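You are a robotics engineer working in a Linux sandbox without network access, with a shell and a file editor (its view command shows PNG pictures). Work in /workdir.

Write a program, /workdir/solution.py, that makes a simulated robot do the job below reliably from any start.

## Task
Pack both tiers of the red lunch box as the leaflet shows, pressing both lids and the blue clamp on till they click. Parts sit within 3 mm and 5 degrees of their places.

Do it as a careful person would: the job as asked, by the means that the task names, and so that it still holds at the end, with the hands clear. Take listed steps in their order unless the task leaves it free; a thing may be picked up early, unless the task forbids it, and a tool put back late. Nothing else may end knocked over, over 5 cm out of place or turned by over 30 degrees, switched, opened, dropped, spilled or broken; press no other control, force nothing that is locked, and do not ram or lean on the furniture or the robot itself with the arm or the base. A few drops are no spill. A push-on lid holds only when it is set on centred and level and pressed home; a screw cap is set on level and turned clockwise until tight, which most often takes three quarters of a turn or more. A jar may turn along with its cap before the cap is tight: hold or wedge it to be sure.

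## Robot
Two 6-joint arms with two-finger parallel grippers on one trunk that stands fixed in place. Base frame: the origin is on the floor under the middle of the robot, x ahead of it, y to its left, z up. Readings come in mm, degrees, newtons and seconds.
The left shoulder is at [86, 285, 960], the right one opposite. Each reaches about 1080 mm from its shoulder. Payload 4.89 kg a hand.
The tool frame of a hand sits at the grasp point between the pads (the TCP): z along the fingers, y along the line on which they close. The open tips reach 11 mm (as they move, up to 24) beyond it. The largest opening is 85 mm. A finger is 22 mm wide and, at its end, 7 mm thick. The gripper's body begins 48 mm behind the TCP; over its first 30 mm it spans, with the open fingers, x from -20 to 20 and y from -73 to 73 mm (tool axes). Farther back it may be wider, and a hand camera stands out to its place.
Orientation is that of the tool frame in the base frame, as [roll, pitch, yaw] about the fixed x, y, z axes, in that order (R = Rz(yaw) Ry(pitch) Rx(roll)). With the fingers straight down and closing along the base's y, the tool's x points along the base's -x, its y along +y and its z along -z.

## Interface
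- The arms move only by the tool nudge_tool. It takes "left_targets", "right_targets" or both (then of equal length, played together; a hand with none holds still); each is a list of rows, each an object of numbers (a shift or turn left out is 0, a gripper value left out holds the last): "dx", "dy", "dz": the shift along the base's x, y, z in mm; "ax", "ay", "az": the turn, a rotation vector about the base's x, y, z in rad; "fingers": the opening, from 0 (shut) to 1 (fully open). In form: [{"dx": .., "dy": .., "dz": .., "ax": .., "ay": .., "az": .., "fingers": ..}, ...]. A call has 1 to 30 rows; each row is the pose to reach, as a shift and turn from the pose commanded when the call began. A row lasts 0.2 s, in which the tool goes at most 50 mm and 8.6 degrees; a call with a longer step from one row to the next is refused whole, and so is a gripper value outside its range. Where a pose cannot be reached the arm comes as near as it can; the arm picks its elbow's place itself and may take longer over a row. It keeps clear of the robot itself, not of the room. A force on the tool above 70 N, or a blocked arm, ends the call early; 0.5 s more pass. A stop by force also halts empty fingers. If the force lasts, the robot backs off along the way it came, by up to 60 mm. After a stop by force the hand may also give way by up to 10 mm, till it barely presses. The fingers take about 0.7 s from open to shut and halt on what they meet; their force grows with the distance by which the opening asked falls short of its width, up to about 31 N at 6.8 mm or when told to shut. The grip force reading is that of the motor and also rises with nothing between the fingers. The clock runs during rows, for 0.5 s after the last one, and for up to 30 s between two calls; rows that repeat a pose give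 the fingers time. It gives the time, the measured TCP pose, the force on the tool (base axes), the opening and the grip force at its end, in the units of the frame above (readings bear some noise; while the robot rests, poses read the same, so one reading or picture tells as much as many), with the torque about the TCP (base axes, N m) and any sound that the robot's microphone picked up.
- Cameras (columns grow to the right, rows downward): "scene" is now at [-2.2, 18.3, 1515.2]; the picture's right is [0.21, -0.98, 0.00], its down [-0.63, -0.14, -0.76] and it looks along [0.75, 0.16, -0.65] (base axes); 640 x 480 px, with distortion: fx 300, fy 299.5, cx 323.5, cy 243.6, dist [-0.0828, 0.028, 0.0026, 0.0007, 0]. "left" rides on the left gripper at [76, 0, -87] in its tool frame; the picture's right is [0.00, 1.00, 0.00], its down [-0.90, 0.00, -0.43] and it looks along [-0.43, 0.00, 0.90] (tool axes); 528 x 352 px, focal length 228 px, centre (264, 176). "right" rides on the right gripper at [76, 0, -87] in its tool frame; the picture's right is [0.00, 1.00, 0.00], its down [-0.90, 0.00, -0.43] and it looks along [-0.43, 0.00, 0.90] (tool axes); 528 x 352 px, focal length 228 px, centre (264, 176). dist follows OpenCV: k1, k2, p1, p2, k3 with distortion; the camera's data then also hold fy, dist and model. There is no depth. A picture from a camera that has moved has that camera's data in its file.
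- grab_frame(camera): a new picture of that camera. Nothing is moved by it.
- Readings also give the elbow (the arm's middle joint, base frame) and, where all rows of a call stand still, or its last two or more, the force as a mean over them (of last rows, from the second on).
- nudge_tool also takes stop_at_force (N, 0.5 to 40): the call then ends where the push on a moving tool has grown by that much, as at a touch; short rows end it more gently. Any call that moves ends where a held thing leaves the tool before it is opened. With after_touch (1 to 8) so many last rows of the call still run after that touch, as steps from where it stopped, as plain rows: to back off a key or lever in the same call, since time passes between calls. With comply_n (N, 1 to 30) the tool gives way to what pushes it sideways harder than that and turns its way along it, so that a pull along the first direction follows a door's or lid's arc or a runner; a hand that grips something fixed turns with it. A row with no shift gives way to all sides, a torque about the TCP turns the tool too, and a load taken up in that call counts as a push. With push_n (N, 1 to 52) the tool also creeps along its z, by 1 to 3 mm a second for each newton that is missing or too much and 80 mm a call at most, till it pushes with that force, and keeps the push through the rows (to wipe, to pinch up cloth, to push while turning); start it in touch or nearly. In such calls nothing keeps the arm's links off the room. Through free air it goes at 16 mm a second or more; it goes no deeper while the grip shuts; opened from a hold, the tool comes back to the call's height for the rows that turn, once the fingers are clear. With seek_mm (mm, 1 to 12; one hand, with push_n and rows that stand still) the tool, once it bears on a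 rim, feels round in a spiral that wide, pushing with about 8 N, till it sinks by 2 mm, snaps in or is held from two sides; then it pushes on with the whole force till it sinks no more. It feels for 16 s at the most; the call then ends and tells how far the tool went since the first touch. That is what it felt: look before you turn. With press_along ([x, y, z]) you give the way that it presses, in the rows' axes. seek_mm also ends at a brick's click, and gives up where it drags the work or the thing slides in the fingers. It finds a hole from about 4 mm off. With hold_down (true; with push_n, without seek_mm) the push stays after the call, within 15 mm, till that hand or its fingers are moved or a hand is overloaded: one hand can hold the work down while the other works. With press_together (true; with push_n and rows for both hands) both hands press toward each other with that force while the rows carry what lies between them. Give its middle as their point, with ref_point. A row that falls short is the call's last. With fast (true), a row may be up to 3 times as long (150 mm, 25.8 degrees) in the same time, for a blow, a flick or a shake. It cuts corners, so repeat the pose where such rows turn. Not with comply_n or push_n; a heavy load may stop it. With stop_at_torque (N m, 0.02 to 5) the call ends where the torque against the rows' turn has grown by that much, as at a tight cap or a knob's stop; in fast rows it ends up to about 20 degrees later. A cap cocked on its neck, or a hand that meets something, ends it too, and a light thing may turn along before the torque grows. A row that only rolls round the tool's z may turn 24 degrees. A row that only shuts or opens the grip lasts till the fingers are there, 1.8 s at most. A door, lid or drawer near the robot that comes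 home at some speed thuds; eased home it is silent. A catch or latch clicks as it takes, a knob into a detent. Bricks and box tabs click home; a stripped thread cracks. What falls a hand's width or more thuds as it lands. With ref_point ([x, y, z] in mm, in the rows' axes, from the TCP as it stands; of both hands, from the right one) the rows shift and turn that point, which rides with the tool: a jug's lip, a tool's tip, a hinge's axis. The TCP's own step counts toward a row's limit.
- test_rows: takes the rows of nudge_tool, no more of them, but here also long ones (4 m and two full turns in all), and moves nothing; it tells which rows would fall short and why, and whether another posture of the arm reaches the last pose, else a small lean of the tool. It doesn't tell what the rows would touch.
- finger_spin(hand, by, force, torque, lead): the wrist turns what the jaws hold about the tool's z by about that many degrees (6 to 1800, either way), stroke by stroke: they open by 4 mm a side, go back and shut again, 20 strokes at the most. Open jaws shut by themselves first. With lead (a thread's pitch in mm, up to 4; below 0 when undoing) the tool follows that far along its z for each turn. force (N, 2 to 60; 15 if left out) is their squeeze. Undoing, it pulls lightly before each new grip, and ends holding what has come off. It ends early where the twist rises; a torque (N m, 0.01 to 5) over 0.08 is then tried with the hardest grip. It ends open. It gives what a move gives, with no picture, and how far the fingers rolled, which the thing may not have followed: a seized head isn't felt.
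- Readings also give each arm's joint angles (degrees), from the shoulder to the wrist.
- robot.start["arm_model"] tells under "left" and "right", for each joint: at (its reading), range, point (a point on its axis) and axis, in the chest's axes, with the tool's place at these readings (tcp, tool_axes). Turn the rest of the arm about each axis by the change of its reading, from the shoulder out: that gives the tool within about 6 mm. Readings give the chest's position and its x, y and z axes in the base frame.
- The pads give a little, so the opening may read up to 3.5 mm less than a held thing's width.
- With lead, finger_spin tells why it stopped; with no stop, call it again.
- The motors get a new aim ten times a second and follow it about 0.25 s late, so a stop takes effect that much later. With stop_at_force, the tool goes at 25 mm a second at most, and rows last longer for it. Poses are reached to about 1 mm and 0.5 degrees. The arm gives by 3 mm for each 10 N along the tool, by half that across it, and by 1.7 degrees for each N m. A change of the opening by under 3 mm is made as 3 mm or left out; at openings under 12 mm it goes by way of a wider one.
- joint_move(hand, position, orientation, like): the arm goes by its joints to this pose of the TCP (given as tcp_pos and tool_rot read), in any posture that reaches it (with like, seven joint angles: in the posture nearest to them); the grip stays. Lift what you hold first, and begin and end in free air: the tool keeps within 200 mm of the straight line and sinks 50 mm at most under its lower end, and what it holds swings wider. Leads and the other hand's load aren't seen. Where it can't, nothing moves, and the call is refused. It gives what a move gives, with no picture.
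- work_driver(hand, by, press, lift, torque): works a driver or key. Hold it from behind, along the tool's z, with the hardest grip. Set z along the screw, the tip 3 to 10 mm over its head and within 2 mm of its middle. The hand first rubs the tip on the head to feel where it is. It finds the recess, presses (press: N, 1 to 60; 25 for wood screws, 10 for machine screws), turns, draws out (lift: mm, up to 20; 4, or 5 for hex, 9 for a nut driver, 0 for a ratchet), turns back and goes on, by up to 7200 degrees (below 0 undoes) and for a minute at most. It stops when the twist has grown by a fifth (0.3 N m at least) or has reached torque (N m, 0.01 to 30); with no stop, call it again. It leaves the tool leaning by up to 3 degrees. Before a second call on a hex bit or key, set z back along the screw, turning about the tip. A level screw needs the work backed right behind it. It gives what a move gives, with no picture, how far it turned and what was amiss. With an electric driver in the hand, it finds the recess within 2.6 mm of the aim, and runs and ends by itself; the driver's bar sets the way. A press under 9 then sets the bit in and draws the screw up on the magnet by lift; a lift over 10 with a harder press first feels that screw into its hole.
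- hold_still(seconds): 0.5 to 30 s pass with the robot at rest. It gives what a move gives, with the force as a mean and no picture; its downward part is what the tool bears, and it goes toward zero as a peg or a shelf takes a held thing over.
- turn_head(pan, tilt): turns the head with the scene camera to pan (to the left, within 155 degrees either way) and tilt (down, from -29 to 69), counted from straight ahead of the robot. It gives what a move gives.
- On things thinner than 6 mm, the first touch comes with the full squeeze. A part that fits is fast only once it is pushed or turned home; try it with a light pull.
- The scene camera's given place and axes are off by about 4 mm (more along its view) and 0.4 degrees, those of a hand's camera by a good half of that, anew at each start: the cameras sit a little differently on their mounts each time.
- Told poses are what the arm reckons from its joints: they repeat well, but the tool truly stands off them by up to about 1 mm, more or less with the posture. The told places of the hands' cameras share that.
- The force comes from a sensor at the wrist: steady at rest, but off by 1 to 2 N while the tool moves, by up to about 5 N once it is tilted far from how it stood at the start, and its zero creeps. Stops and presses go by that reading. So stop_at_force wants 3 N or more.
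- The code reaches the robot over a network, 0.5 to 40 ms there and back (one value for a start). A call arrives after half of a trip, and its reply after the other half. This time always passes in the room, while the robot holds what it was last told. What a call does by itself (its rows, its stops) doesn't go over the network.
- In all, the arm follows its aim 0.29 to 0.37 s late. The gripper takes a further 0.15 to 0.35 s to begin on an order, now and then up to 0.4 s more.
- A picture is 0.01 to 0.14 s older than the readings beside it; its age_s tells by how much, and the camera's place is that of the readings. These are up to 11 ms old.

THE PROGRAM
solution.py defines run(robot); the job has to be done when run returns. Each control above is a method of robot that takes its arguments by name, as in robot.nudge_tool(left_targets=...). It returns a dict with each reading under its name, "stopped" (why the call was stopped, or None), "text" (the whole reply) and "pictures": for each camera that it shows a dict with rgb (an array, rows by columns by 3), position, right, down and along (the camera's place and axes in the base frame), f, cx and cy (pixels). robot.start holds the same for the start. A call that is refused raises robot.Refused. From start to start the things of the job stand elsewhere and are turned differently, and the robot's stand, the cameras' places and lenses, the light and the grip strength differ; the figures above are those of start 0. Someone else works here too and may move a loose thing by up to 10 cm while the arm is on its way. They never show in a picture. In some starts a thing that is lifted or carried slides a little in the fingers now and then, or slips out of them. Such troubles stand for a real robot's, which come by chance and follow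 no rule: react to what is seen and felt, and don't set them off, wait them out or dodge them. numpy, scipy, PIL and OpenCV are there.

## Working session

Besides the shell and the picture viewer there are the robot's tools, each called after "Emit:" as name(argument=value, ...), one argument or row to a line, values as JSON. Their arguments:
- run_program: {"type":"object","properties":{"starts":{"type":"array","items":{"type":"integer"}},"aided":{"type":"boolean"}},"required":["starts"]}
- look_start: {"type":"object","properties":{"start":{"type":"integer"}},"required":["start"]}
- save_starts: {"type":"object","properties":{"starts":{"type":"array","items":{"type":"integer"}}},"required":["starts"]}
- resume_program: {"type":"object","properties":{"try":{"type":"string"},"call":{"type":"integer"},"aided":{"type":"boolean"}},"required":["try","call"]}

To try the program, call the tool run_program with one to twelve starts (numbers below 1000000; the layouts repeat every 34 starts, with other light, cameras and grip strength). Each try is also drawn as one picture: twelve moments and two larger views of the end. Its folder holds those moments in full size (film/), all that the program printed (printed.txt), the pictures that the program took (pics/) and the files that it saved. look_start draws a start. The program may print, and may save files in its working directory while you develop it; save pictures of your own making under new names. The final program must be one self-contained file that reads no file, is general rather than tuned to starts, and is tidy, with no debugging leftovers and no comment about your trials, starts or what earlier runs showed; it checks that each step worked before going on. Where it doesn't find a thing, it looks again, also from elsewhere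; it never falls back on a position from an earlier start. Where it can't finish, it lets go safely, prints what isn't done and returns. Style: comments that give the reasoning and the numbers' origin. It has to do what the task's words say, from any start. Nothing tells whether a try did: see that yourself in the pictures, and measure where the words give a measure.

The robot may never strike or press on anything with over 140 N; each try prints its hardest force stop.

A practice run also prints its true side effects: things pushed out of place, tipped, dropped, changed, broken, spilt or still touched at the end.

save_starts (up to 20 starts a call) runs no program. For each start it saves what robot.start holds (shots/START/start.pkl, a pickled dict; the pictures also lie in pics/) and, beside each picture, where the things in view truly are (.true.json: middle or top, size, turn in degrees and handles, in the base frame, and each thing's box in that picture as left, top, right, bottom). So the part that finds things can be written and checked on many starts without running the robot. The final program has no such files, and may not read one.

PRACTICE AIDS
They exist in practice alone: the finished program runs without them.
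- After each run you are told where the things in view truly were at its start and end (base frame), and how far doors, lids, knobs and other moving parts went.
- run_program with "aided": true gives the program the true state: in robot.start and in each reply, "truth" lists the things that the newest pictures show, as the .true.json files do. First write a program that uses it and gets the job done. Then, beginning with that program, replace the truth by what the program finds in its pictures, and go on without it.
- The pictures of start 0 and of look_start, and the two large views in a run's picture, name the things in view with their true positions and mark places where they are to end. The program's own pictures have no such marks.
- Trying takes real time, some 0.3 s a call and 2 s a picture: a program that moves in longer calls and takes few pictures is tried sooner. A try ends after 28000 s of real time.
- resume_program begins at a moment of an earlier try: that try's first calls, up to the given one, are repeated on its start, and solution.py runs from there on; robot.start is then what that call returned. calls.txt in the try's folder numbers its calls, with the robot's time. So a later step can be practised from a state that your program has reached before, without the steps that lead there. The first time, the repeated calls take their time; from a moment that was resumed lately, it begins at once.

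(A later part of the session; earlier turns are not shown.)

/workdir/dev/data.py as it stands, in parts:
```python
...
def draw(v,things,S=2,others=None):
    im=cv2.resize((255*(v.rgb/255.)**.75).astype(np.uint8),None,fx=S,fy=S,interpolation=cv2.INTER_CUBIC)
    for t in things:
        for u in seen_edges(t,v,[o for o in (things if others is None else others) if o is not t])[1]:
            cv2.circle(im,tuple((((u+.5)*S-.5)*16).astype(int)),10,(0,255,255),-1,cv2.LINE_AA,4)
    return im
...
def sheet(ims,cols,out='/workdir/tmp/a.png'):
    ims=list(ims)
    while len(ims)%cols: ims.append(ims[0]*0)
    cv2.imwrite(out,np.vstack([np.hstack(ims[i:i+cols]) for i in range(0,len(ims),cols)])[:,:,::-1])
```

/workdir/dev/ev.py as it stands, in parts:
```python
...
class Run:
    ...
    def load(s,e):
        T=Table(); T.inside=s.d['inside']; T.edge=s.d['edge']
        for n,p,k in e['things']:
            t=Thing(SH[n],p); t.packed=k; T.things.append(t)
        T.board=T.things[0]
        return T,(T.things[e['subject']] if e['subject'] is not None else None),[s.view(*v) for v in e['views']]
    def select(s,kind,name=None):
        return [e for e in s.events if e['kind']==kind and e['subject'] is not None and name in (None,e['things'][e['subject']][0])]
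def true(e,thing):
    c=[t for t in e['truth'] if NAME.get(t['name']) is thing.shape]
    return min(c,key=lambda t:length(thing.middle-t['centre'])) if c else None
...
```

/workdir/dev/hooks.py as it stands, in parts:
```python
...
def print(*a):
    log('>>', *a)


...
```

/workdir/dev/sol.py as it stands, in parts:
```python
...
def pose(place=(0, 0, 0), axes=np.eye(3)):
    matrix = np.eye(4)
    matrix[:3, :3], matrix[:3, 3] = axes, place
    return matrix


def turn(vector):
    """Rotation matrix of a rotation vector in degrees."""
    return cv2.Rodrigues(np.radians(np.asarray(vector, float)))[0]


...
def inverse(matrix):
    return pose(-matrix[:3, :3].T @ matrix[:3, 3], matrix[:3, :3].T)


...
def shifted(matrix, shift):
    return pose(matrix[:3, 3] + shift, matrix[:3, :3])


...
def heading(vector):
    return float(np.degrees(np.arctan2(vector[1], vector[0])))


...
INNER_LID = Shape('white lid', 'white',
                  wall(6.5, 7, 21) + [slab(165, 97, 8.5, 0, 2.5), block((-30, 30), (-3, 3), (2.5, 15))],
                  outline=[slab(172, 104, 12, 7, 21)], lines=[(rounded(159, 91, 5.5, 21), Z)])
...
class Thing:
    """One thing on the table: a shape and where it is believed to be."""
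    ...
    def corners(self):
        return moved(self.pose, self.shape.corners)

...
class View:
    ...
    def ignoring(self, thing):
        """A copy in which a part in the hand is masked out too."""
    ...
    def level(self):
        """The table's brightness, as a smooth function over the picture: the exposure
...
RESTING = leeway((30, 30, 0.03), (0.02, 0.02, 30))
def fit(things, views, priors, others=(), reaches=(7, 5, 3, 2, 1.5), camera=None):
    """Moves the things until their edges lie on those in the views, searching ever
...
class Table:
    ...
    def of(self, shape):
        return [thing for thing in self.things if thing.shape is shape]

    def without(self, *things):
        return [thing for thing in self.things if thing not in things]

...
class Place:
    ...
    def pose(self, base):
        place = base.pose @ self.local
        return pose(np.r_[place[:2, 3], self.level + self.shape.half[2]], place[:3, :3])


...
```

```bash
cd /workdir; for s in 34 36; do echo == $s; head -62 runs/019_start$s/log.txt | cut -c1-230; done
```

```text
== 34
[56] stock boa0.48 lea0.49 lun0.75 red0.83 upp0.67 whi0.84 cla0.63 div0.70 sal0.77 ste0.65 ome0.75 ome0.69 toa0.77 toa0.71 ric0.76 ric0.71 ric0.48 tom0.62 tom0.56 sau0.72 sau0.72 bro0.70 bro0.69 bias [np.float64(-1.15), np.float64
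[62]   locate divider r15 True at [580.3 205.  747.1] s0.75 moved 1.3 err [1.3 1.  0.1] yaw 0.1 tilt 0/0 
[62] MOVE divider left -> place c0.0 g0.0 w3 lean 0>0 tilt 0>0
[69]   close w2.9 True 2.7/26.2 
[73]   in hand s0.69 shift [ 0.9 -0.1 -0.5] turn [0.  1.2 0. ] opening 2.7 err [-0.1  0.6  1. ] yaw -0.4 tilt 1/0
[73]   follow lunch box s0.77 moved [1.5 0.2 0. ] 0.06 err [0.8 0.3 0. ] yaw -0.4 tilt 0/0
[85]   feel at [0.5 0.2 0. ] above 42.1 lever [-22.  28.] F 4.3 -> [-0.4 -0.1  0.1]
[96]   press from 1.8: True 1.5/4N/0.1 0.9/8N/0.3 1.3/2N/0.0
[96]   let go at bottom 5.3 F [0.  0.8 1.7] opening 2.7>18.9
[103]   follow lunch box s0.73 moved [ 0.5 -0.3 -0. ] -0.04 err [ 1.3 -0.   0. ] yaw -0.5 tilt 0/0
[103]   locate broccoli r120 False at [785.3  62.9 754. ] s0.69 moved 0.0 err [60.3 58.9 -0. ] yaw 0.0 tilt 0/0 
[103]   locate divider r15 True at [730.5 225.5 751.1] s0.71 moved 1.4 err [0.5 0.5 0.1] yaw -0.3 tilt 0/0 
[103]   check divider ok [-0.1  0.4  0. ] turn 0.2 TRUE [-0.8  0.8 -0. ] tilt 0
[107]   locate white lid r15 True at [712.4 570.4 740.7] s0.89 moved 0.3 (no truth) 
[107] MOVE white lid left -> place c0.0 g0.0 w6 lean 0>0 tilt 0>0
[114]   close w6.0 True 6.1/29.8 
[121]   in hand s0.70 shift [ 0.3  0.3 -0. ] turn [-0.  -0.8 -0.2] opening 6.1 (no truth)
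[121]   follow lunch box s0.64 moved [-0.7 -0.2 -0. ] -0.20 err [ 0.6 -0.3  0. ] yaw -0.7 tilt 0/0
[133]   feel at [ 0.5  0.1 -0.1] above 3.8 lever [70.1 -8.6] F 4.3 -> [-0.4 -0.3 -0. ]
[145]    ! snap 
[146]   press from 3.4: True 3.3/4N/0.1 3.2/8N/0.2 3.2/12N/0.2 3.2/16N/0.3 2.3/18N/0.3 2.4/1N/0.1
[146]   let go at bottom 40.7 F [1.1 0.3 0.8] opening 6.1>22.0
[154]   locate upper tier r15 True at [724.  380.9 752. ] s0.67 moved 1.0 err [ 1.   0.9 -1. ] yaw 0.4 tilt 0/0 
[154] MOVE upper tier left -> place c0.0 g0.0 w3 lean 0>0 tilt 0>0
[160]   close w3.0 True 2.7/26.1 
[167]   in hand s0.87 shift [ 0. -0.  3.] turn [ 0.2 -0.6  0.1] opening 2.7 err [-0.1 -0.   0.3] yaw 0.2 tilt 1/1
[167]   follow white lid s0.71 moved [ 0.6 -0.2  0. ] -0.19 (no truth)
[177]   press from 2.5: True 2.4/4N/0.2 2.3/8N/0.2 2.5/1N/0.2
[177]   let go at bottom 55.4 F [-0.8  1.2  0.6] opening 2.7>19.0
[185]   locate red lid r15 True at [938.2 588.  740.7] s0.89 moved 0.1 (no truth) 
[185] MOVE red lid left -> place c0.0 g0.0 w26 lean 0>0 tilt 0>0
[192]   close w26.0 True 25.8/30.6 
[199]   in hand s0.68 shift [ 1.2 -0.1  0.5] turn [0.  0.4 0.1] opening 25.8 (no truth)
[199]   follow upper tier s0.74 moved [ 1.7 -0.3  0. ] 0.35 err [ 0.8  0.3 -2. ] yaw 0.5 tilt 0/0
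[211]   feel at [ 0.4  0.  -0. ] above 5.7 lever [ 19.  -51.1] F 3.2 -> [-0.3  0.4 -0.2]
[223]   feel at [ 0.1  0.8 -0. ] above 5.3 lever [ 42.5 -11.2] F 3.8 -> [-0.8 -0.9  0. ]
[235]   feel at [ 0.1 -1.1 -0. ] above 5.1 lever [  1.5 -14.4] F 6.6 -> [-0.8 -0.3 -0. ]
[247]   feel at [-0.3 -0.4  0.2] above 5.1 lever [ 21.2 -44.7] F 4.4 -> [-0.8  0.8 -0.2]
[259]   feel at [-0.2  0.9 -0.2] above 4.5 lever [-18.7  32.9] F 5.6 -> [1.  1.4 0.2]
[271]   feel at [1.3 1.5 0.2] above 5.1 lever [20.3 19.9] F 5.9 -> [-1.   0.1 -0. ]
[283]   feel at [-0.9 -0.1 -0.3] above 4.5 lever [ 21.4 -11.6] F 4.2 -> [0.1 0.2 1. ]
[295]   feel at [0.6 0.3 1. ] above 4.7 lever [-27.8 -43.1] F 4.5 -> [ 0.2  0.3 -1.6]
[307]   feel at [ 0.4  0.7 -1.5] above 8.8 lever [-47.9  30.3] F 3.9 -> [-0.2  0.3  1.6]
[319]   feel at [-0.4  0.1  1.5] above 4.5 lever [-15.    3.9] F 4.5 -> [0.6 0.4 1.9]
[331]   feel at [1.1 0.1 1.9] above 5.1 lever [-9. 15.] F 7.5 -> [ 0.4  2.5 -0.6]
[343]   feel at [ 0.8  2.5 -0.7] above 8.6 lever [-40.8  31.3] F 3.6 -> [-0.1 -0.  -1.6]
[355]   feel at [ 0.2 -0.1 -1.2] above 8.5 lever [ 18.6 -38.9] F 4.3 -> [-1.3  0.6  0.2]
[367]   feel at [-1.4  0.6 -0.1] above 8.6 lever [68.4 33.6] F -0.2 -> [-0.3  0.  -1.7]
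[369] >> Trying again: the red lid does not go in.
[371]   let go at bottom -0.3 F [1.7 1.6 1.9] opening 25.8>42.0
[379]   locate red lid r15 True at [736.5 423.5 740.7] s0.85 moved 1.0 (no truth) 
[379] MOVE red lid left -> place c0.0 g0.0 w26 lean 0>0 tilt 0>0
[386]   close w26.0 True 25.8/30.5 
[393]   in hand s0.73 shift [ 1.4  0.2 -0.2] turn [ 0.  -0.5 -0.1] opening 25.8 (no truth)
[393]   follow upper tier s0.73 moved [-0.3  0.7  0. ] 0.39 err [ 0.5  0.  -2. ] yaw -0.1 tilt 0/0
[405]   feel at [ 0.9 -0.  -0.1] above 5.3 lever [ 20.2 -55.3] F 3.5 -> [-0.2  0.7 -0.2]
[417]   feel at [ 0.4  0.9 -0.1] above 4.6 lever [ 3.9 -5.8] F 5.1 -> [-0.5 -0.6  0. ]
[429]   feel at [-0.9 -0.9 -0.2] above 4.5 lever [ 14.3 -15.1] F 4.2 -> [-0.4  0.3 -0.3]
[441]   feel at [-0.   0.1 -0.2] above 4.6 lever [  6.  -10.6] F 5.1 -> [0.5 0.2 0.7]
[453]   feel at [1.  0.2 0.7] above 4.7 lever [12.7 39.4] F 5.3 -> [0.2 0.3 1.4]
[465]   feel at [0.1 0.  1.3] above 4.9 lever [ 16.3 -58. ] F 4.1 -> [ 0.5  0.3 -1.3]
[477]   feel at [ 0.2  1.2 -1. ] above 8.8 lever [-57.2  65. ] F 5.0 -> [ 0.5  0.  -1.2]
== 36
[55] stock boa0.55 lea0.48 lun0.79 red0.81 upp0.70 whi0.85 cla0.60 div0.76 sal0.78 ste0.83 ome0.80 ome0.78 toa0.65 toa0.61 ric0.82 ric0.70 ric0.63 tom0.54 tom0.52 sau0.76 sau0.75 bro0.54 bro0.54 bias [np.float64(0.16), np.float64(
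[61]   locate divider r15 True at [678.  361.7 747.1] s0.79 moved 0.1 err [-0.  -0.3  0.1] yaw -0.0 tilt 0/0 
[61] MOVE divider left -> place c0.0 g0.0 w3 lean 0>0 tilt 0>0
[67]   close w2.9 True 2.8/21.1 
[70]   in hand s0.71 shift [ 0.4  0.1 -0.5] turn [0.  0.5 0. ] opening 2.8 err [ 0.9 -0.1 -0.2] yaw 0.1 tilt 0/0
[70]   follow lunch box s0.83 moved [ 0.1 -0.7 -0. ] 0.06 err [ 0.2 -0.5 -0. ] yaw 0.3 tilt 0/0
[82]   feel at [-0.1 -0.8  0.1] above 32.7 lever [-62.3  -7. ] F 5.5 -> [-0.  -0.  -0.1]
[92]   press from 0.2: True -0.0/6N/0.3 0.1/4N/0.2
[92]   let go at bottom 3.8 F [0.  0.4 4.5] opening 2.8>18.9
[99]   follow lunch box s0.80 moved [-0.3  0.1 -0. ] -0.11 err [-0.2 -0.4 -0. ] yaw 0.2 tilt 0/0
[99]   locate divider r15 True at [771.4 166.7 751.1] s0.76 moved 0.2 err [ 0.4 -0.3  0.1] yaw -0.1 tilt 0/0 
[99]   check divider ok [ 0.1 -0.2 -0. ] turn 0.2 TRUE [ 0.2 -0.7 -0. ] tilt 0
[104]   locate white lid r15 True at [730.4 657.2 740.5] s0.93 moved 0.1 (no truth) 
[104] MOVE white lid left -> place c0.0 g0.0 w6 lean 0>0 tilt 0>0
[110]   close w6.0 True 6.0/24.6 
[118]   in hand s0.70 shift [-0.5 -0.1 -0.1] turn [-0.1  0.6 -0.2] opening 6.0 (no truth)
[118]   follow lunch box s0.60 moved [ 2.4 -0.2 -0. ] 0.06 err [ 2.2 -0.6 -0. ] yaw 0.2 tilt 0/0
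[131]    ! snap 
[132]   press from 2.0: True 1.8/4N/0.0 1.7/9N/0.1 1.7/13N/0.1 1.7/15N/0.1 1.6/18N/0.1 0.7/22N/0.2 0.9/1N/0.0
[132]   let go at bottom 39.2 F [0.3 0.8 0.6] opening 6.0>22.0
[140]   locate upper tier r15 True at [804.4 395.2 753. ] s0.60 moved 0.8 err [ 1.4 -0.8 -0. ] yaw 1.3 tilt 3/0 
[140] MOVE upper tier left -> place c0.0 g0.0 w3 lean 3>0 tilt 3>0
[146]   close w3.0 True 2.8/20.9 
[154]   in hand s0.89 shift [-1.2 -0.   1. ] turn [0.  2.5 0.1] opening 2.8 err [ 0.  -0.1 -2.9] yaw 0.1 tilt 3/2
[154]   follow white lid s0.68 moved [-2.6  0.4 -0. ] -0.06 (no truth)
[166]   feel at [ 0.5 -0.1  0. ] above 4.9 lever [-11.8 -36.7] F 5.1 -> [-0.2  0.4 -0.3]
[178]   feel at [ 0.   0.3 -0.5] above 4.3 lever [ 72.5 -37.7] F 4.5 -> [-0.3  0.8 -0.1]
[188]   press from -1.1: True -1.4/4N/0.2 -1.4/9N/0.2 -1.2/0N/0.0
[188]   let go at bottom 51.7 F [0.4 0.1 0.4] opening 2.8>19.0
[195]   locate red lid r15 True at [1019.2  621.5  740.7] s0.82 moved 0.6 (no truth) 
[195] MOVE red lid left -> place c1.8 g0.5 w26 lean 10>10 tilt 0>0
[201]   close w26.0 True 26.0/25.5 
[208]   in hand s0.52 shift [ 0.2 -0.1 -0.8] turn [ 0.  -1.4 -0.2] opening 26.0 (no truth)
[208]   follow upper tier s0.59 moved [ 0.8 -0.4  0. ] 0.51 err [ 0.4 -0.6 -2. ] yaw 0.7 tilt 0/0
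[220]   feel at [0.2 0.1 0. ] above 4.5 lever [-28.   27.4] F 4.2 -> [-0.5 -0.5  0.1]
[232]   feel at [-0.5 -1.   0.2] above 4.3 lever [-1.4 -0.3] F 6.3 -> [0.8 0.3 0.5]
[244]   feel at [0.1 0.4 0.7] above 3.8 lever [-1.2 -0.4] F 4.7 -> [1.2 0.5 0.1]
[256]   feel at [1.3 0.1 0.2] above 4.0 lever [39.7  9.4] F 5.2 -> [-1.3  0.9 -0.2]
[268]   feel at [-1.6  0.5 -0.4] above 3.7 lever [-2.1  3.7] F 5.2 -> [-0.4 -0.  -0.7]
[280]   feel at [-0.7  0.  -0.9] above 3.7 lever [28.4 18.5] F 4.5 -> [ 0.2 -0.5 -1. ]
[292]   feel at [ 0.3 -0.7 -0.9] above 3.9 lever [-17.7   4.8] F 4.9 -> [-0.8  0.   1.4]
[304]   feel at [-1.6  0.2  1.2] above 8.4 lever [-13.   47.7] F 4.4 -> [-0.6 -0.1  1. ]
[316]   feel at [-0.8  0.5  0.9] above 8.2 lever [62.2 30.6] F 0.3 -> [0.5 0.2 0.5]
[328]   feel at [0.2 0.  0.4] above 3.9 lever [28.4  5.2] F 5.0 -> [-1.1 -1.9 -0. ]
[340]   feel at [-1.1 -2.  -0.1] above 4.0 lever [-9.3 -2.8] F 4.7 -> [-0.4  0.2 -0.7]
[352]   feel at [-0.3  0.  -0.6] above 6.6 lever [ -4.7 -31.1] F 0.3 -> [ 1.  -1.4 -1.3]
[364]   feel at [ 0.8 -1.4 -1.4] above 3.8 lever [ 26.5 -14.8] F 4.6 -> [-0.8  0.1  1.5]
[376]   feel at [-1.1  0.8  1.3] above 7.7 lever [41.4 35.8] F 5.1 -> [-0.9  0.6  2.7]
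[378] >> Trying again: the red lid does not go in.
[380]   let go at bottom -0.7 F [1. 0. 0.] opening 26.0>42.0
[387]   locate red lid r15 True at [800.3 418.5 740.7] s0.81 moved 2.3 (no truth) 
[387] MOVE red lid left -> place c0.0 g0.0 w26 lean 0>0 tilt 0>0
[393]   close w26.0 True 26.0/25.9 
[401]   in hand s0.67 shift [ 0.5 -0.   0.2] turn [0.  0.1 0.1] opening 26.0 (no truth)
[401]   follow upper tier s0.62 moved [ 1.3 -1.2  0. ] -1.38 err [-0.2 -0.8 -2. ] yaw 0.3 tilt 0/0
[413]   feel at [-0.5  0.2  0.1] above 4.5 lever [ 16.9 -19.9] F 4.3 -> [ 0.5 -0.3 -0. ]
[425]   feel at [ 0.8 -0.5 -0.4] above 4.1 lever [-22.2  -9.5] F 5.6 -> [ 0.6 -0.5  0.2]
[437]   feel at [ 1.  -0.7  0. ] above 4.2 lever [-26.5  -8.7] F 4.8 -> [-0.3  0.1 -0.5]
[449]   feel at [-0.1 -0.3 -0.4] above 3.8 lever [-9.5  0.9] F 5.5 -> [-0.9  0.3 -0.5]
[461]   feel at [-1.2  0.9 -0.5] above 4.0 lever [ 13.5 -27.3] F 5.6 -> [ 0.7 -0.1  1.1]
[473]   feel at [ 1.3 -0.5  1. ] above 8.4 lever [-30.8 -40.3] F 5.4 -> [-0.9  1.  -0. ]
[485]   feel at [-0.6  1.1  0. ] above 4.0 lever [-44.5  -2.3] F 4.6 -> [ 0.1  0.1 -1.4]
```

```bash
cd /workdir/dev; cat > e7.py <<'E'
from ev import *
ims=[]
for rn in ('019_start34','019_start36'):
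    r=Run(rn)
    for kind,name in (('locate','upper tier'),('load','upper tier'),('follow','upper tier')):
        e=r.select(kind,name)[0]; T,t,vs=r.load(e)
        if kind=='follow': t.pose=shifted(t.pose,Z*2)
        if kind=='locate':
            tr=true(e,t); t.pose=pose(tr['centre'],turn(Z*tr['yaw'])); fit([t],vs,[RESTING],T.without(t),(3,2,1.5))
        im=draw(vs[0],[t],1.25,T.things); ims.append(im)
sheet([ims[i] for i in (0,3,1,4,2,5)],2)
E
python e7.py; cd ..; grep -hE "press from|feel at" runs/019_start3[789]/log.txt runs/019_start40/log.txt | head -0; for s in 37 38 39 40; do echo == $s; awk '/MOVE red lid/{exit} {print}' runs/019_start$s/log.txt | grep -vE "stock|close|let go" | cut -c1-170 | head -40; done
```

```text
== 37
[60]   locate lunch box r15 True at [814.7 -16.9 752.8] s0.77 moved 0.8 err [-0.3  0.1 -0.2] yaw 0.1 tilt 0/0 
[60] MOVE lunch box left -> [804.   -6.6 753. ] c0.0 g0.0 w3 lean 0>0 tilt 0>0
[69]   in hand s0.81 shift [-0.3 -0.2 -0.1] turn [ 0.  -0.2  0. ] opening 2.8 err [0.2 0.  0. ] yaw 0.3 tilt 0/0
[78]   locate lunch box r15 True at [804.5  -6.3 752.9] s0.75 moved 0.6 err [ 0.5 -0.3 -0.1] yaw 0.6 tilt 0/0 
[82]   locate divider r15 True at [704.9  66.8 747.1] s0.76 moved 1.1 err [-0.1 -0.2  0.1] yaw -0.3 tilt 0/0 
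[82] MOVE divider left -> place c0.0 g0.0 w3 lean 0>0 tilt 0>0
[91]   in hand s0.60 shift [ 1.6 -0.  -0.5] turn [-0.   1.6  0. ] opening 2.8 err [-0.4 -0.7  0.8] yaw -0.5 tilt 2/1
[91]   follow lunch box s0.74 moved [-0.2 -0.1  0. ] -0.23 err [ 0.3 -0.5 -0.1] yaw 0.3 tilt 0/0
[103]   feel at [ 0.1 -0.3  0.1] above 41.5 lever [52.4 -4.7] F 2.6 -> [-0.7  0.2  0.1]
[114]   press from 1.6: True 1.4/4N/0.2 0.6/6N/0.2 0.9/1N/0.1
[121]   follow lunch box s0.71 moved [-0.4  0.1 -0. ] -0.11 err [-0.1 -0.4 -0.1] yaw 0.2 tilt 0/0
[121]   locate divider r15 True at [803.1 -32.3 751. ] s0.60 moved 1.1 err [-0.9 -0.3 -0. ] yaw -0.6 tilt 0/0 
[121]   check divider ok [-0.  -0.8 -0.1] turn 0.4 TRUE [ 0. -0. -0.] tilt 0
[126]   locate white lid r15 True at [692.5 411.4 740.5] s0.84 moved 0.3 (no truth) 
[126] MOVE white lid left -> place c0.0 g0.0 w6 lean 0>0 tilt 0>0
[140]   in hand s0.67 shift [ 0.3 -0.1 -0.5] turn [-0.1  0.6 -0.2] opening 6.0 (no truth)
[140]   follow lunch box s0.29 moved [0. 0. 0.] 0.00 err [-0.1 -0.4 -0.1] yaw 0.2 tilt 0/0
[140] >> Trying again: the lunch box is not where it was.
[149]   locate lunch box r15 True at [804.1  -6.4 752.7] s0.74 moved 0.2 err [ 0.1 -0.4 -0.3] yaw 0.3 tilt 1/0 
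[154]   locate white lid r15 True at [712.4 492.4 740.6] s0.87 moved 0.7 (no truth) 
[154] MOVE white lid left -> place c0.0 g0.0 w6 lean 0>1 tilt 0>1
[167]   in hand s0.69 shift [-0.  -0.1  0.3] turn [-0.  -0.1 -0.1] opening 6.0 (no truth)
[167]   follow lunch box s0.63 moved [-1.9 -0.3  0. ] -0.63 err [-1.8 -0.6 -0.3] yaw -0.3 tilt 1/0
[179]   feel at [ 0.1  0.  -0.2] above 4.5 lever [-62.7  16.6] F 2.7 -> [ 0.6 -0.3  0.2]
[192]    ! snap 
[193]   press from 3.3: True 3.0/3N/0.2 2.9/8N/0.2 2.9/10N/0.2 2.8/13N/0.2 2.6/17N/0.2 1.9/18N/0.2 1.9/1N/0.1
[201]   locate upper tier r15 True at [690.4 207.3 751. ] s0.59 moved 2.2 err [ 0.4 -0.7 -2. ] yaw 0.4 tilt 2/0 
[201] MOVE upper tier left -> place c0.0 g0.0 w3 lean 2>1 tilt 2>1
[215]   in hand s0.80 shift [ 0.7  0.3 -0.9] turn [-0.   0.7  0. ] opening 2.8 err [ 0.5  0.6 -2.3] yaw -0.3 tilt 0/0
[215]   follow white lid s0.75 moved [ 1.1 -1.1  0. ] 0.27 (no truth)
[225]   press from -0.5: True -0.7/4N/0.2 -0.7/8N/0.3 -0.7/3N/0.2
[232]   locate red lid r15 True at [893.8 402.7 740.7] s0.89 moved 0.2 (no truth) 
== 38
[60]   locate divider r15 True at [643.6 265.7 747.1] s0.72 moved 0.2 err [ 0.6 -0.3  0.1] yaw 0.4 tilt 0/0 
[60] MOVE divider left -> place c0.0 g0.0 w3 lean 0>0 tilt 0>0
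[69]   in hand s0.59 shift [ 0.6 -0.1 -0.5] turn [-0.   1.4 -0. ] opening 2.8 err [-0.3 -0.3  0.2] yaw 0.2 tilt 2/1
[69]   follow lunch box s0.72 moved [ 0.2 -0.5  0. ] -0.11 err [ 0.2 -1.1  0. ] yaw 0.3 tilt 0/0
[80]   press from 0.8: True 0.6/4N/0.2 0.4/8N/0.5 0.7/1N/0.2
[87]   follow lunch box s0.72 moved [ 0.6  0.5 -0. ] 0.20 err [ 0.8 -0.6 -0. ] yaw 0.5 tilt 0/0
[87]   locate divider r15 True at [756.2  49.7 751.1] s0.62 moved 1.2 err [-0.8 -0.3  0.1] yaw 0.2 tilt 0/0 
[87]   check divider ok [ 0.7 -0.8  0. ] turn 0.2 TRUE [ 1.  1. -0.] tilt 0
[92]   locate white lid r15 True at [697.  573.8 740.4] s0.84 moved 0.4 (no truth) 
[92] MOVE white lid left -> place c0.0 g0.0 w6 lean 0>0 tilt 0>0
[106]   in hand s0.53 shift [-0.1 -0.3  5.4] turn [-0.1 -0.6 -0.1] opening 6.0 (no truth)
[106]   follow lunch box s0.00 moved [0. 0. 0.] 0.00 err [ 0.8 -0.6 -0. ] yaw 0.5 tilt 0/0
[106] >> Trying again: the lunch box is not where it was.
[107]    ! None stopped in row 19 (left hand): the held thing left the tool; the commanded pose is now the measured one
[107] >> Trying again: the left arm was stopped in row 19 (left hand): the held thing left the tool; the commanded pose is now the measured one.
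[113]   locate lunch box r15 True at [757.   76.1 753.2] s0.68 moved 0.3 err [ 1.  -0.9  0.2] yaw 0.4 tilt 0/0 
[118]   locate white lid r15 True at [704.2 600.3 740.8] s0.87 moved 0.4 (no truth) 
[118] MOVE white lid left -> place c0.0 g0.0 w6 lean 0>0 tilt 0>0
[131]   in hand s0.41 shift [ 0.  -0.2 -0.5] turn [-0.1 -0.1 -0.1] opening 6.0 (no truth)
[131]   follow lunch box s0.61 moved [ 0. -0. -0.] -0.73 err [ 1.  -0.9  0.2] yaw -0.3 tilt 0/0
[144]    ! snap 
[145]   press from 3.5: True 3.2/4N/0.1 3.0/8N/0.1 3.0/10N/0.1 2.8/14N/0.1 2.6/17N/0.0 1.7/20N/0.2 2.0/1N/0.1
[153]   locate upper tier r15 True at [827.3 295.5 751.3] s0.59 moved 1.9 err [ 1.3 -1.5 -1.7] yaw 0.4 tilt 2/0 
[153] MOVE upper tier left -> place c0.0 g0.0 w3 lean 2>0 tilt 2>0
[166]   in hand s0.87 shift [ 0.3  0.2 -1.3] turn [-0.1  0.7 -0.1] opening 2.8 err [ 0.2  0.5 -2.2] yaw 0.6 tilt 1/0
[166]   follow white lid s0.70 moved [-3.  -0.4 -0. ] 0.01 (no truth)
[178]   feel at [ 0.9  0.4 -0.1] above 4.6 lever [ 51.4 -24.5] F 3.6 -> [-0.  -0.3 -0. ]
[190]   feel at [ 0.1 -0.3  0.2] above 4.6 lever [ 43.8 -46.5] F 3.8 -> [-0.4  0.  -0.1]
[202]   feel at [-0.1  0.3  0.1] above 3.9 lever [ 74.9 -28.5] F 4.6 -> [-0.7  0.  -0.2]
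[211]   press from -0.2: True -0.6/7N/0.2 -0.4/4N/0.2
[219]   locate red lid r15 True at [911.6 492.1 740.7] s0.88 moved 0.3 (no truth) 
== 39
[61]   locate divider r15 True at [619.7 205.3 747.1] s0.87 moved 0.5 err [-0.3  0.3  0.1] yaw -0.2 tilt 0/0 
[61] MOVE divider left -> place c0.0 g0.0 w3 lean 0>0 tilt 0>0
[72]   in hand s0.71 shift [ 0.2 -0.7 -0.2] turn [0.1 0.2 0.6] opening 2.9 err [-0.1  0.8 -0.1] yaw -0.4 tilt 0/0
[72]   follow lunch box s0.78 moved [0.7 1.2 0. ] 0.07 err [0.3 1.3 0. ] yaw 0.2 tilt 0/0
[84]   feel at [0.6 0.6 0. ] above 42.2 lever [ 58.2 -13.2] F 5.7 -> [-0.4  0.1  0.1]
[96]   feel at [-0.4  0.   0. ] above 32.1 lever [49.6 24.3] F 3.2 -> [-0.6 -0.5  0.1]
[107]   press from 0.5: True 0.5/3N/0.1 0.5/7N/0.1 0.5/0N/0.1
[114]   follow lunch box s0.77 moved [ 0.6 -0.   0. ] 0.36 err [-0.1  0.3  0. ] yaw 0.6 tilt 0/0
[114]   locate divider r15 True at [813.8 144.7 751.1] s0.74 moved 1.0 err [-0.2  0.7  0.1] yaw 0.1 tilt 0/0 
[114]   check divider ok [ 0.1 -0.2  0. ] turn 0.6 TRUE [-0.   0.5 -0. ] tilt 0
[119]   locate white lid r15 True at [751.7 647.3 740.7] s0.84 moved 0.3 (no truth) 
[119] MOVE white lid left -> place c0.0 g0.0 w6 lean 0>0 tilt 0>0
[133]   in hand s0.42 shift [ 0.2  0.  -0.7] turn [-0. -9.  0.] opening 6.1 (no truth)
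[133]   follow lunch box s0.00 moved [0. 0. 0.] 0.00 err [-0.1  0.3  0. ] yaw 0.6 tilt 0/0
[133] >> Trying again: the lunch box is not where it was.
[143]   locate lunch box r15 True at [839.7 144.5 753.1] s0.84 moved 0.3 err [-0.3  0.5  0.1] yaw 0.4 tilt 0/0 
[148]   locate white lid r15 True at [792.1 587.5 740.6] s0.86 moved 0.5 (no truth) 
[148] MOVE white lid left -> place c0.0 g0.0 w6 lean 0>0 tilt 0>0
[162]   in hand s0.39 shift [-0.1  0.   0.5] turn [ 0.  -9.2  0. ] opening 6.1 (no truth)
[162]   follow lunch box s0.00 moved [0. 0. 0.] 0.00 err [-0.3  0.5  0.1] yaw 0.4 tilt 0/0
[162] >> Trying again: the lunch box is not where it was.
[172]   locate lunch box r15 True at [839.7 144.1 752.8] s0.81 moved 0.5 err [-0.3  0.1 -0.2] yaw 0.3 tilt 0/0 
[177]   locate white lid r15 True at [791.7 587.7 740.6] s0.85 moved 0.5 (no truth) 
[177] MOVE white lid left -> place c0.0 g0.0 w6 lean 0>0 tilt 0>0
[191]   in hand s0.42 shift [0.4 0.1 0.2] turn [-0.  -9.9  0. ] opening 6.1 (no truth)
[191]   follow lunch box s0.00 moved [0. 0. 0.] 0.00 err [-0.3  0.1 -0.2] yaw 0.3 tilt 0/0
[191] >> Trying again: the lunch box is not where it was.
[201]   locate lunch box r15 True at [839.6 144.4 753.1] s0.82 moved 0.4 err [-0.4  0.4  0.1] yaw 0.4 tilt 0/0 
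[206]   locate white lid r15 True at [792.5 590.3 740.4] s0.90 moved 2.8 (no truth) 
[206] MOVE white lid left -> place c0.0 g0.0 w6 lean 0>0 tilt 0>0
[220]   in hand s0.55 shift [-0.2  0.  -0.9] turn [-0.  -8.4  0. ] opening 6.1 (no truth)
[220]   follow lunch box s0.00 moved [0. 0. 0.] 0.00 err [-0.4  0.4  0.1] yaw 0.4 tilt 0/0
[220] >> Trying again: the lunch box is not where it was.
[230]   locate lunch box r15 True at [839.5 144.2 753.2] s0.84 moved 0.2 err [-0.5  0.2  0.2] yaw 0.3 tilt 0/0 
[235]   locate white lid r15 True at [792.4 587.9 740.6] s0.88 moved 0.6 (no truth) 
[235] MOVE white lid left -> place c0.0 g0.0 w6 lean 0>0 tilt 0>0
[249]   in hand s0.37 shift [0.1 0.  0.3] turn [ 0.1 -8.9  0.1] opening 6.1 (no truth)
[249]   follow lunch box s0.00 moved [0. 0. 0.] 0.00 err [-0.5  0.2  0.2] yaw 0.3 tilt 0/0
[249] >> Trying again: the lunch box is not where it was.
[259]   locate lunch box r15 True at [839.7 144.2 753.3] s0.82 moved 0.2 err [-0.3  0.2  0.3] yaw 0.4 tilt 0/0 
== 40
[61]   locate divider r15 True at [758.9 321.1 747.1] s0.67 moved 0.5 err [-0.1  0.1  0.1] yaw 0.4 tilt 0/0 
[61] MOVE divider left -> place c0.0 g0.0 w3 lean 0>0 tilt 0>0
[70]   in hand s0.56 shift [ 1.1  0.1 -0.4] turn [0.  1.6 0.1] opening 2.9 err [ 0.2 -0.3 -0.4] yaw -0.5 tilt 2/0
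[70]   follow lunch box s0.69 moved [ 0.6 -0.4  0. ] -0.18 err [0.1 0.3 0. ] yaw 0.2 tilt 0/0
[82]   feel at [-0.5  0.3 -0.3] above 40.6 lever [-27.6  -2.7] F 3.7 -> [ 0.5  0.1 -0. ]
[92]   press from 0.8: True 0.7/7N/0.4 0.8/5N/0.3
[100]   follow lunch box s0.58 moved [ 0.6  0.1 -0. ] 0.49 err [0.7 0.4 0. ] yaw -0.3 tilt 0/0
[100]   locate divider r15 True at [756.4   8.2 751.1] s0.61 moved 0.8 err [0.4 0.2 0.1] yaw 0.0 tilt 0/0 
[100]   check divider ok [ 0.3  0.1 -0. ] turn 0.7 TRUE [ 0.1  0.3 -0. ] tilt 0
[104]   locate white lid r15 True at [707.4 491.6 740.2] s0.81 moved 0.3 (no truth) 
[104] MOVE white lid left -> place c0.0 g0.0 w6 lean 0>0 tilt 0>0
[118]   in hand s0.33 shift [-0.3 -0.  -0.2] turn [-0.1 -0.3  0.1] opening 6.1 (no truth)
[118]   follow lunch box s0.39 moved [ 4.  -1.5 -0. ] -2.70 err [ 4.7 -1.1  0. ] yaw -3.0 tilt 0/0
[130]   feel at [ 0.4  0.7 -0.4] above 6.7 lever [42.   6.1] F 3.3 -> [-0.6  0.1 -0. ]
[142]   feel at [-0.3  0.9  0.1] above 6.5 lever [-21.3  46.5] F 4.2 -> [-0.6 -0.2 -0.1]
[154]   feel at [-0.1  0.8  0.1] above 6.7 lever [ 4.5 38.2] F 4.2 -> [-0.7 -0.3  0. ]
[166]   feel at [-0.5 -0.3  0.2] above 6.7 lever [47.3 20.4] F 3.8 -> [-0.4 -0.4 -0.3]
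[178]   feel at [-0.4 -0.2 -0.3] above 6.7 lever [ 2.2 35.1] F 3.7 -> [ 0.8 -1.7  0.1]
[190]   feel at [ 0.7 -1.5  0.1] above 6.6 lever [ 4.8 29.1] F 4.5 -> [-1.1 -0.6  0. ]
[202]   feel at [-1.2  0.1  0.2] above 6.5 lever [-17.1  39.9] F 4.5 -> [-0.7 -0.9 -0.2]
[214]   feel at [-0.9 -0.5 -0.3] above 6.1 lever [-12.4  25.5] F 4.3 -> [ 0.4 -0.2 -1.4]
[226]   feel at [ 0.1  0.1 -1.2] above 6.7 lever [-3.7 45.1] F 4.9 -> [ 0.2 -0.7 -0.9]
[238]   feel at [ 0.7 -0.5 -1.2] above 7.2 lever [56.4 -1.3] F 3.9 -> [0.6 0.1 1.1]
[250]   feel at [0.8 1.1 1.4] above 6.6 lever [53.7 11.9] F 4.0 -> [-0.5 -1.1 -0.9]
[262]   feel at [-1. -1. -1.] above 6.6 lever [ 0.6 15.9] F 4.0 -> [-0.3 -0.1  1. ]
[274]   feel at [0.2 0.6 0.9] above 6.8 lever [27.7 54.2] F 3.2 -> [-0.9 -0.9  0.3]
[286]   feel at [-1.2 -0.7  0.5] above 5.9 lever [-9.9 41. ] F 3.8 -> [ 1.   0.1 -2.5]
[288] >> Trying again: the white lid does not go in.
[298]   locate white lid r15 True at [752.5 391.6 740.1] s0.78 moved 1.0 (no truth) 
[298] MOVE white lid left -> place c0.0 g0.0 w6 lean 0>0 tilt 0>0
[307]    ! None stopped in row 12 (left hand): the held thing left the tool; the commanded pose is now the measured one
[307] >> Trying again: the left arm was stopped in row 12 (left hand): the held thing left the tool; the commanded pose is now the measured one.
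[314]   locate white lid r15 False at [687.1 195.1 750. ] s0.78 moved 0.0 (no truth) 
[314] >> The white lid is not where it was; looking for it.
[321]   locate white lid r160 True at [715.6 295.5 768.4] s0.58 moved 106.0 (no truth) 
[326]   locate white lid r15 True at [715.1 295.2 767.5] s0.57 moved 1.1 (no truth) 
[326] MOVE white lid left -> place c1.3 g0.0 w6 lean 22>0 tilt 22>0
[340]   in hand s0.24 shift [-0.3 -0.1  0.3] turn [-0.1  0.1 -0. ] opening 6.1 (no truth)
[340]   follow lunch box s0.39 moved [ 4.9 -1.4  0. ] -2.19 err [ 8.6 -2.5  0. ] yaw -4.2 tilt 0/0
[352]   feel at [-0.1  0.2 -0.1] above 7.4 lever [35.5 25.2] F 4.4 -> [ 0.5 -0.8  0.1]
```

View /workdir/tmp/a.png

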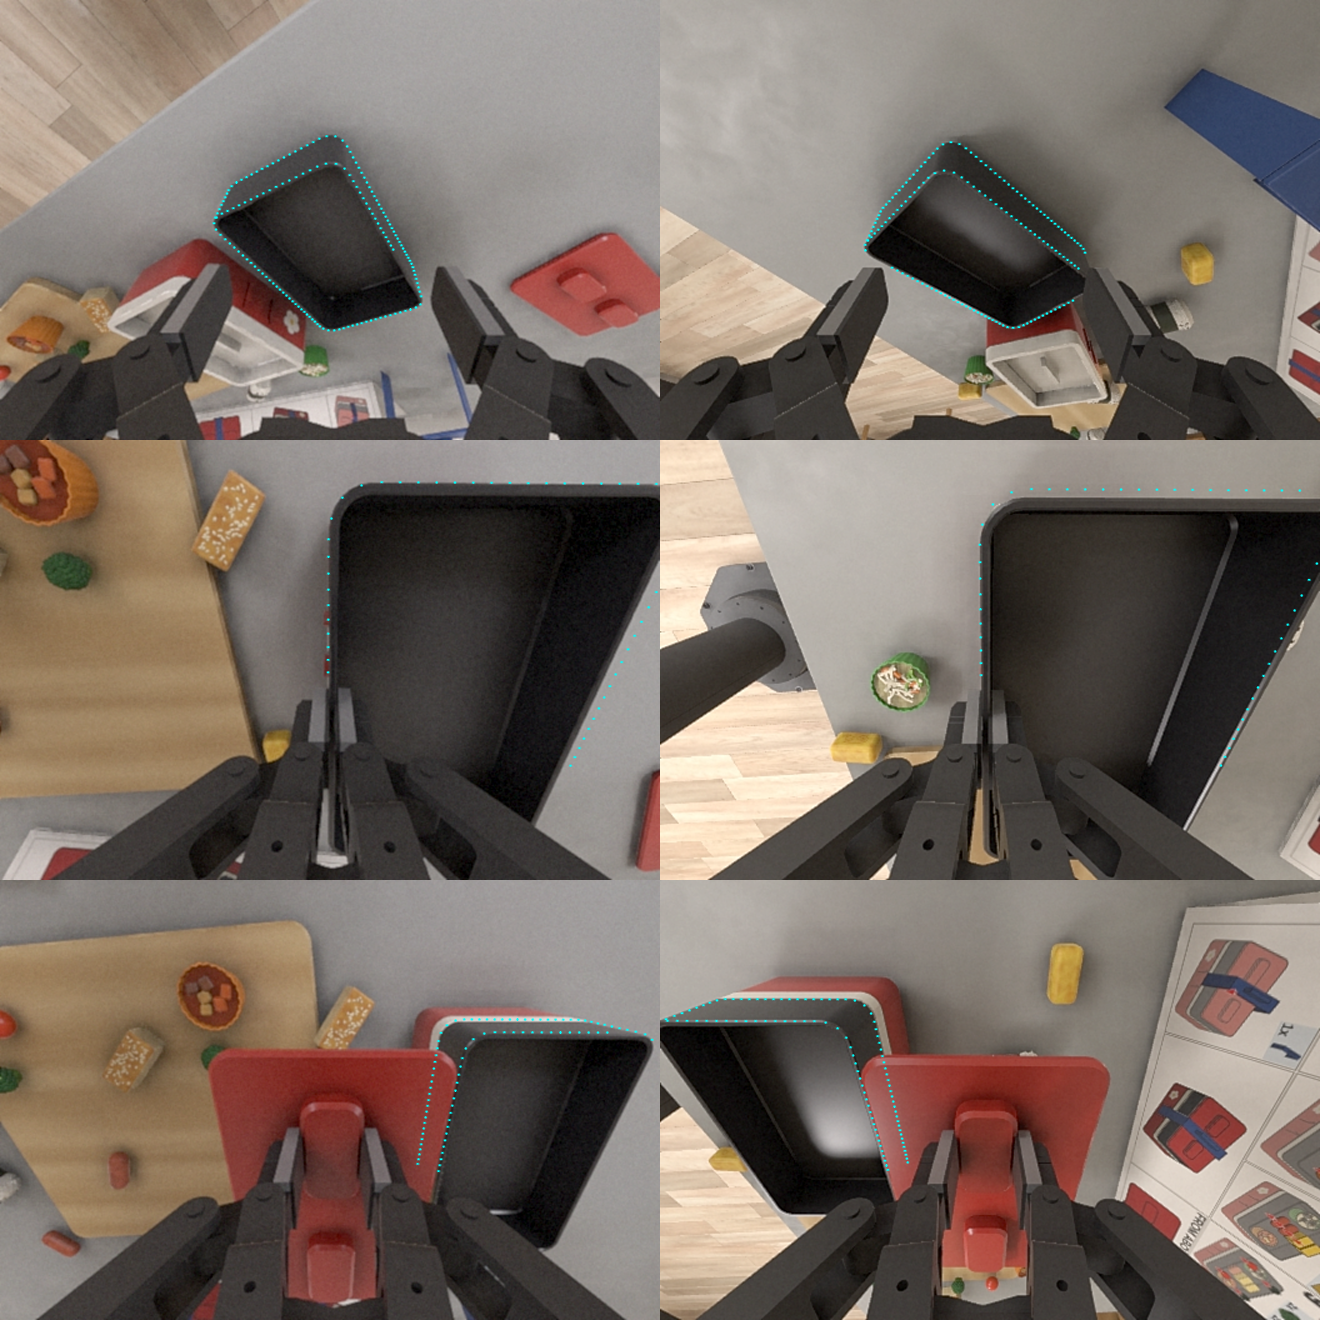

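```bash
cd /workdir/dev; cat > e8.py <<'E'
from ev import *
ims=[]
for rn,k in (('019_start39',2),('019_start38',2),('019_start40',2)):
    r=Run(rn)
    e=r.select('follow','lunch box')[k]; T,t,vs=r.load(e); lid=T.of(INNER_LID)[0]
    print(rn,[ (v.tool[:3,3]-t.middle).round() for v in vs],[v.level.mean() for v in vs])
    for v in vs:
        l=Thing(INNER_LID,v.tool@inverse(vs[-1].tool)@lid.pose); w=v.ignoring(l)
        im=draw(w,[t],.85,[]); im2=draw(v,[l],.85,[]); m=(im2!=draw(v,[],.85,[])).any(2); im[m]=(255,0,255); ims.append(im)
sheet(ims,3)
E
python e8.py
```

```text
019_start39 [array([  -1., -125.,   86.]), array([  1., 125.,  87.]), array([-0., -0., 68.])] [np.float32(113.9251), np.float32(118.42229), np.float32(112.52354)]
019_start38 [array([-125.,   -1.,   86.]), array([125.,   1.,  85.]), array([-0., -1., 70.])] [np.float32(90.45928), np.float32(101.66002), np.float32(85.66334)]
019_start40 [array([-125.,   11.,   85.]), array([120., -10.,  85.]), array([-0.,  0., 71.])] [np.float32(114.75026), np.float32(132.48871), np.float32(97.490875)]
```

View /workdir/tmp/a.png

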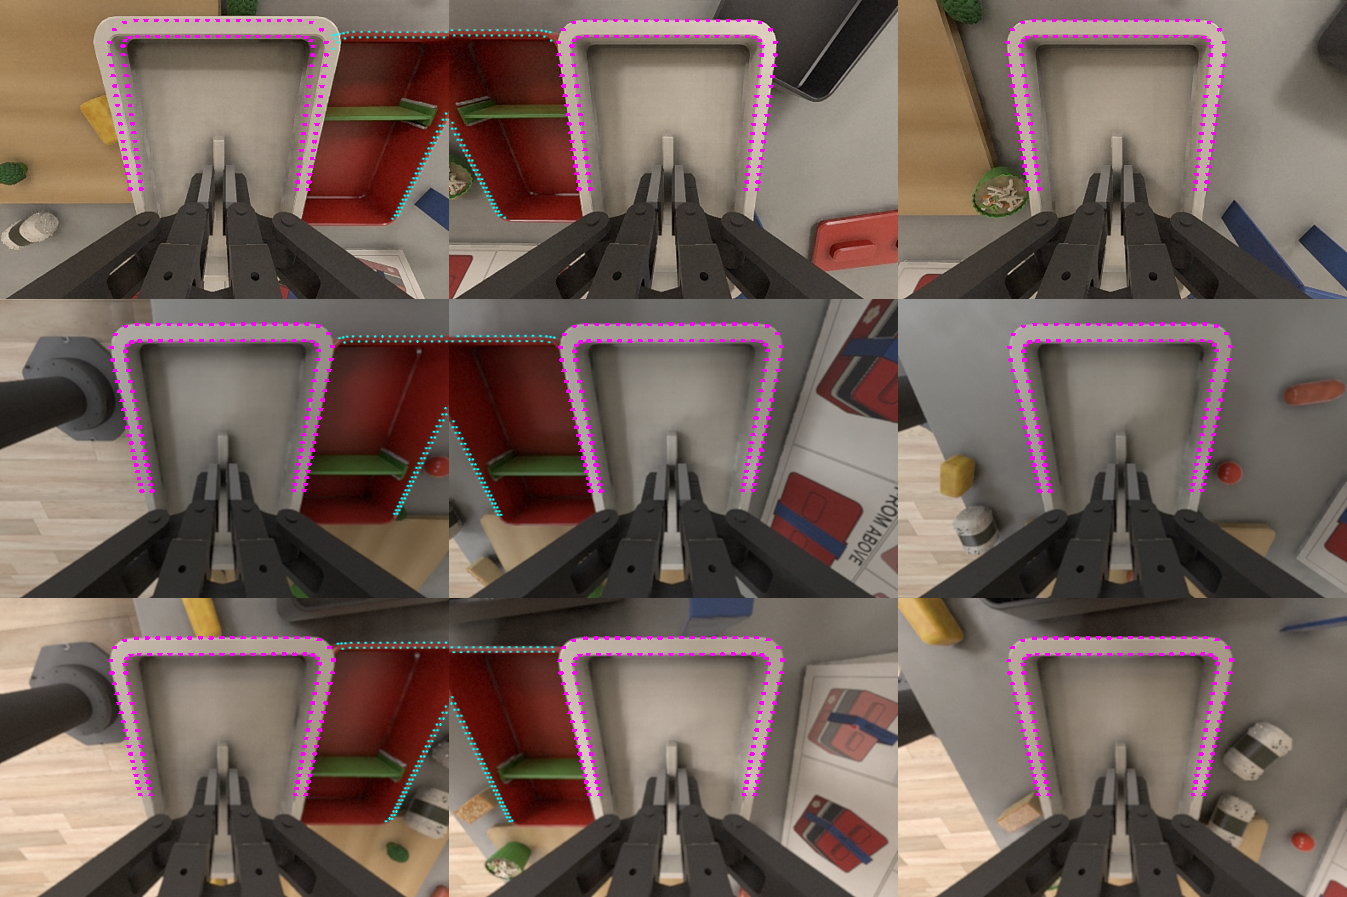

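```bash
cd /workdir/dev; cat > e9.py <<'E'
from ev import *
r=Run('019_start39')
for k in (2,3):
    e=r.select('follow','lunch box')[k]; T,t,vs=r.load(e); lid=T.of(INNER_LID)[0]
    for o in T.things: 
        if o.shape.form=='flat': print(o.shape.name,o.middle,round(heading(o.pose[:3,0])),o.corners().min(0),o.corners().max(0))
    print([v.tool[:3,3] for v in vs], vs[0].tool[:3,:3])
E
python e9.py | head -16; sed -n 122,136p ../runs/019_start39/calls.txt | cut -c1-200; ls ../runs/019_start39/film
```

```text
board [ 768.81 -140.81  735.98] 90 [ 613.63 -300.98  729.95] [923.98  19.35 742.01]
leaflet [1090.93   62.62  858.86] -91 [1011.84 -149.05  729.88] [1170.88  274.27  987.62]
lunch box [839.9  144.32 753.01] 180 [753.6   88.67 730.01] [926.2  199.96 776.02]
red lid [999.02 553.96 740.75] 102 [932.66 461.48 730.  ] [1065.38  646.43  751.5 ]
upper tier [782.82 353.42 752.99] 129 [693.01 258.9  729.99] [872.63 447.94 775.99]
white lid [839.27 143.95 802.6 ] 0 [752.42  91.56 780.5 ] [925.13 196.38 825.18]
clamp [943.   318.81 787.5 ] 71 [911.33 261.81 730.  ] [974.67 375.81 845.  ]
divider [813.78 144.71 751.13] -90 [806.77  96.39 734.03] [820.79 193.02 768.23]
[array([839.3,  19.6, 838.7]), array([841.3, 269.5, 840.4]), array([839.8, 144. , 820.8])] [[-1.    0.01  0.  ]
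 [ 0.01  1.    0.  ]
 [-0.    0.   -1.  ]]
board [ 768.81 -140.81  735.98] 90 [ 613.63 -300.98  729.95] [923.98  19.35 742.01]
leaflet [1090.93   62.62  858.86] -91 [1011.84 -149.05  729.88] [1170.88  274.27  987.62]
lunch box [839.66 144.46 753.06] 179 [753.21  88.76 729.92] [926.11 200.16 776.2 ]
red lid [999.02 553.96 740.75] 102 [932.66 461.48 730.  ] [1065.38  646.43  751.5 ]
upper tier [782.82 353.42 752.99] 129 [693.01 258.9  729.99] [872.63 447.94 775.99]
122 232.8 s grab_frame
123 233.9 s nudge_tool
124 236.2 s nudge_tool
125 238.4 s nudge_tool
126 239.7 s nudge_tool
127 244.6 s nudge_tool
128 245.9 s nudge_tool
129 245.9 s grab_frame
130 249.2 s nudge_tool
131 249.2 s grab_frame
132 251.9 s nudge_tool
133 251.9 s grab_frame
134 256.5 s nudge_tool
135 260.2 s nudge_tool
136 262.1 s nudge_tool
00_0s.png
01_38s.png
02_89s.png
03_129s.png
04_182s.png
05_260s.png
06_326s.png
07_451s.png
08_627s.png
09_785s.png
10_924s.png
11_1031s.png
```

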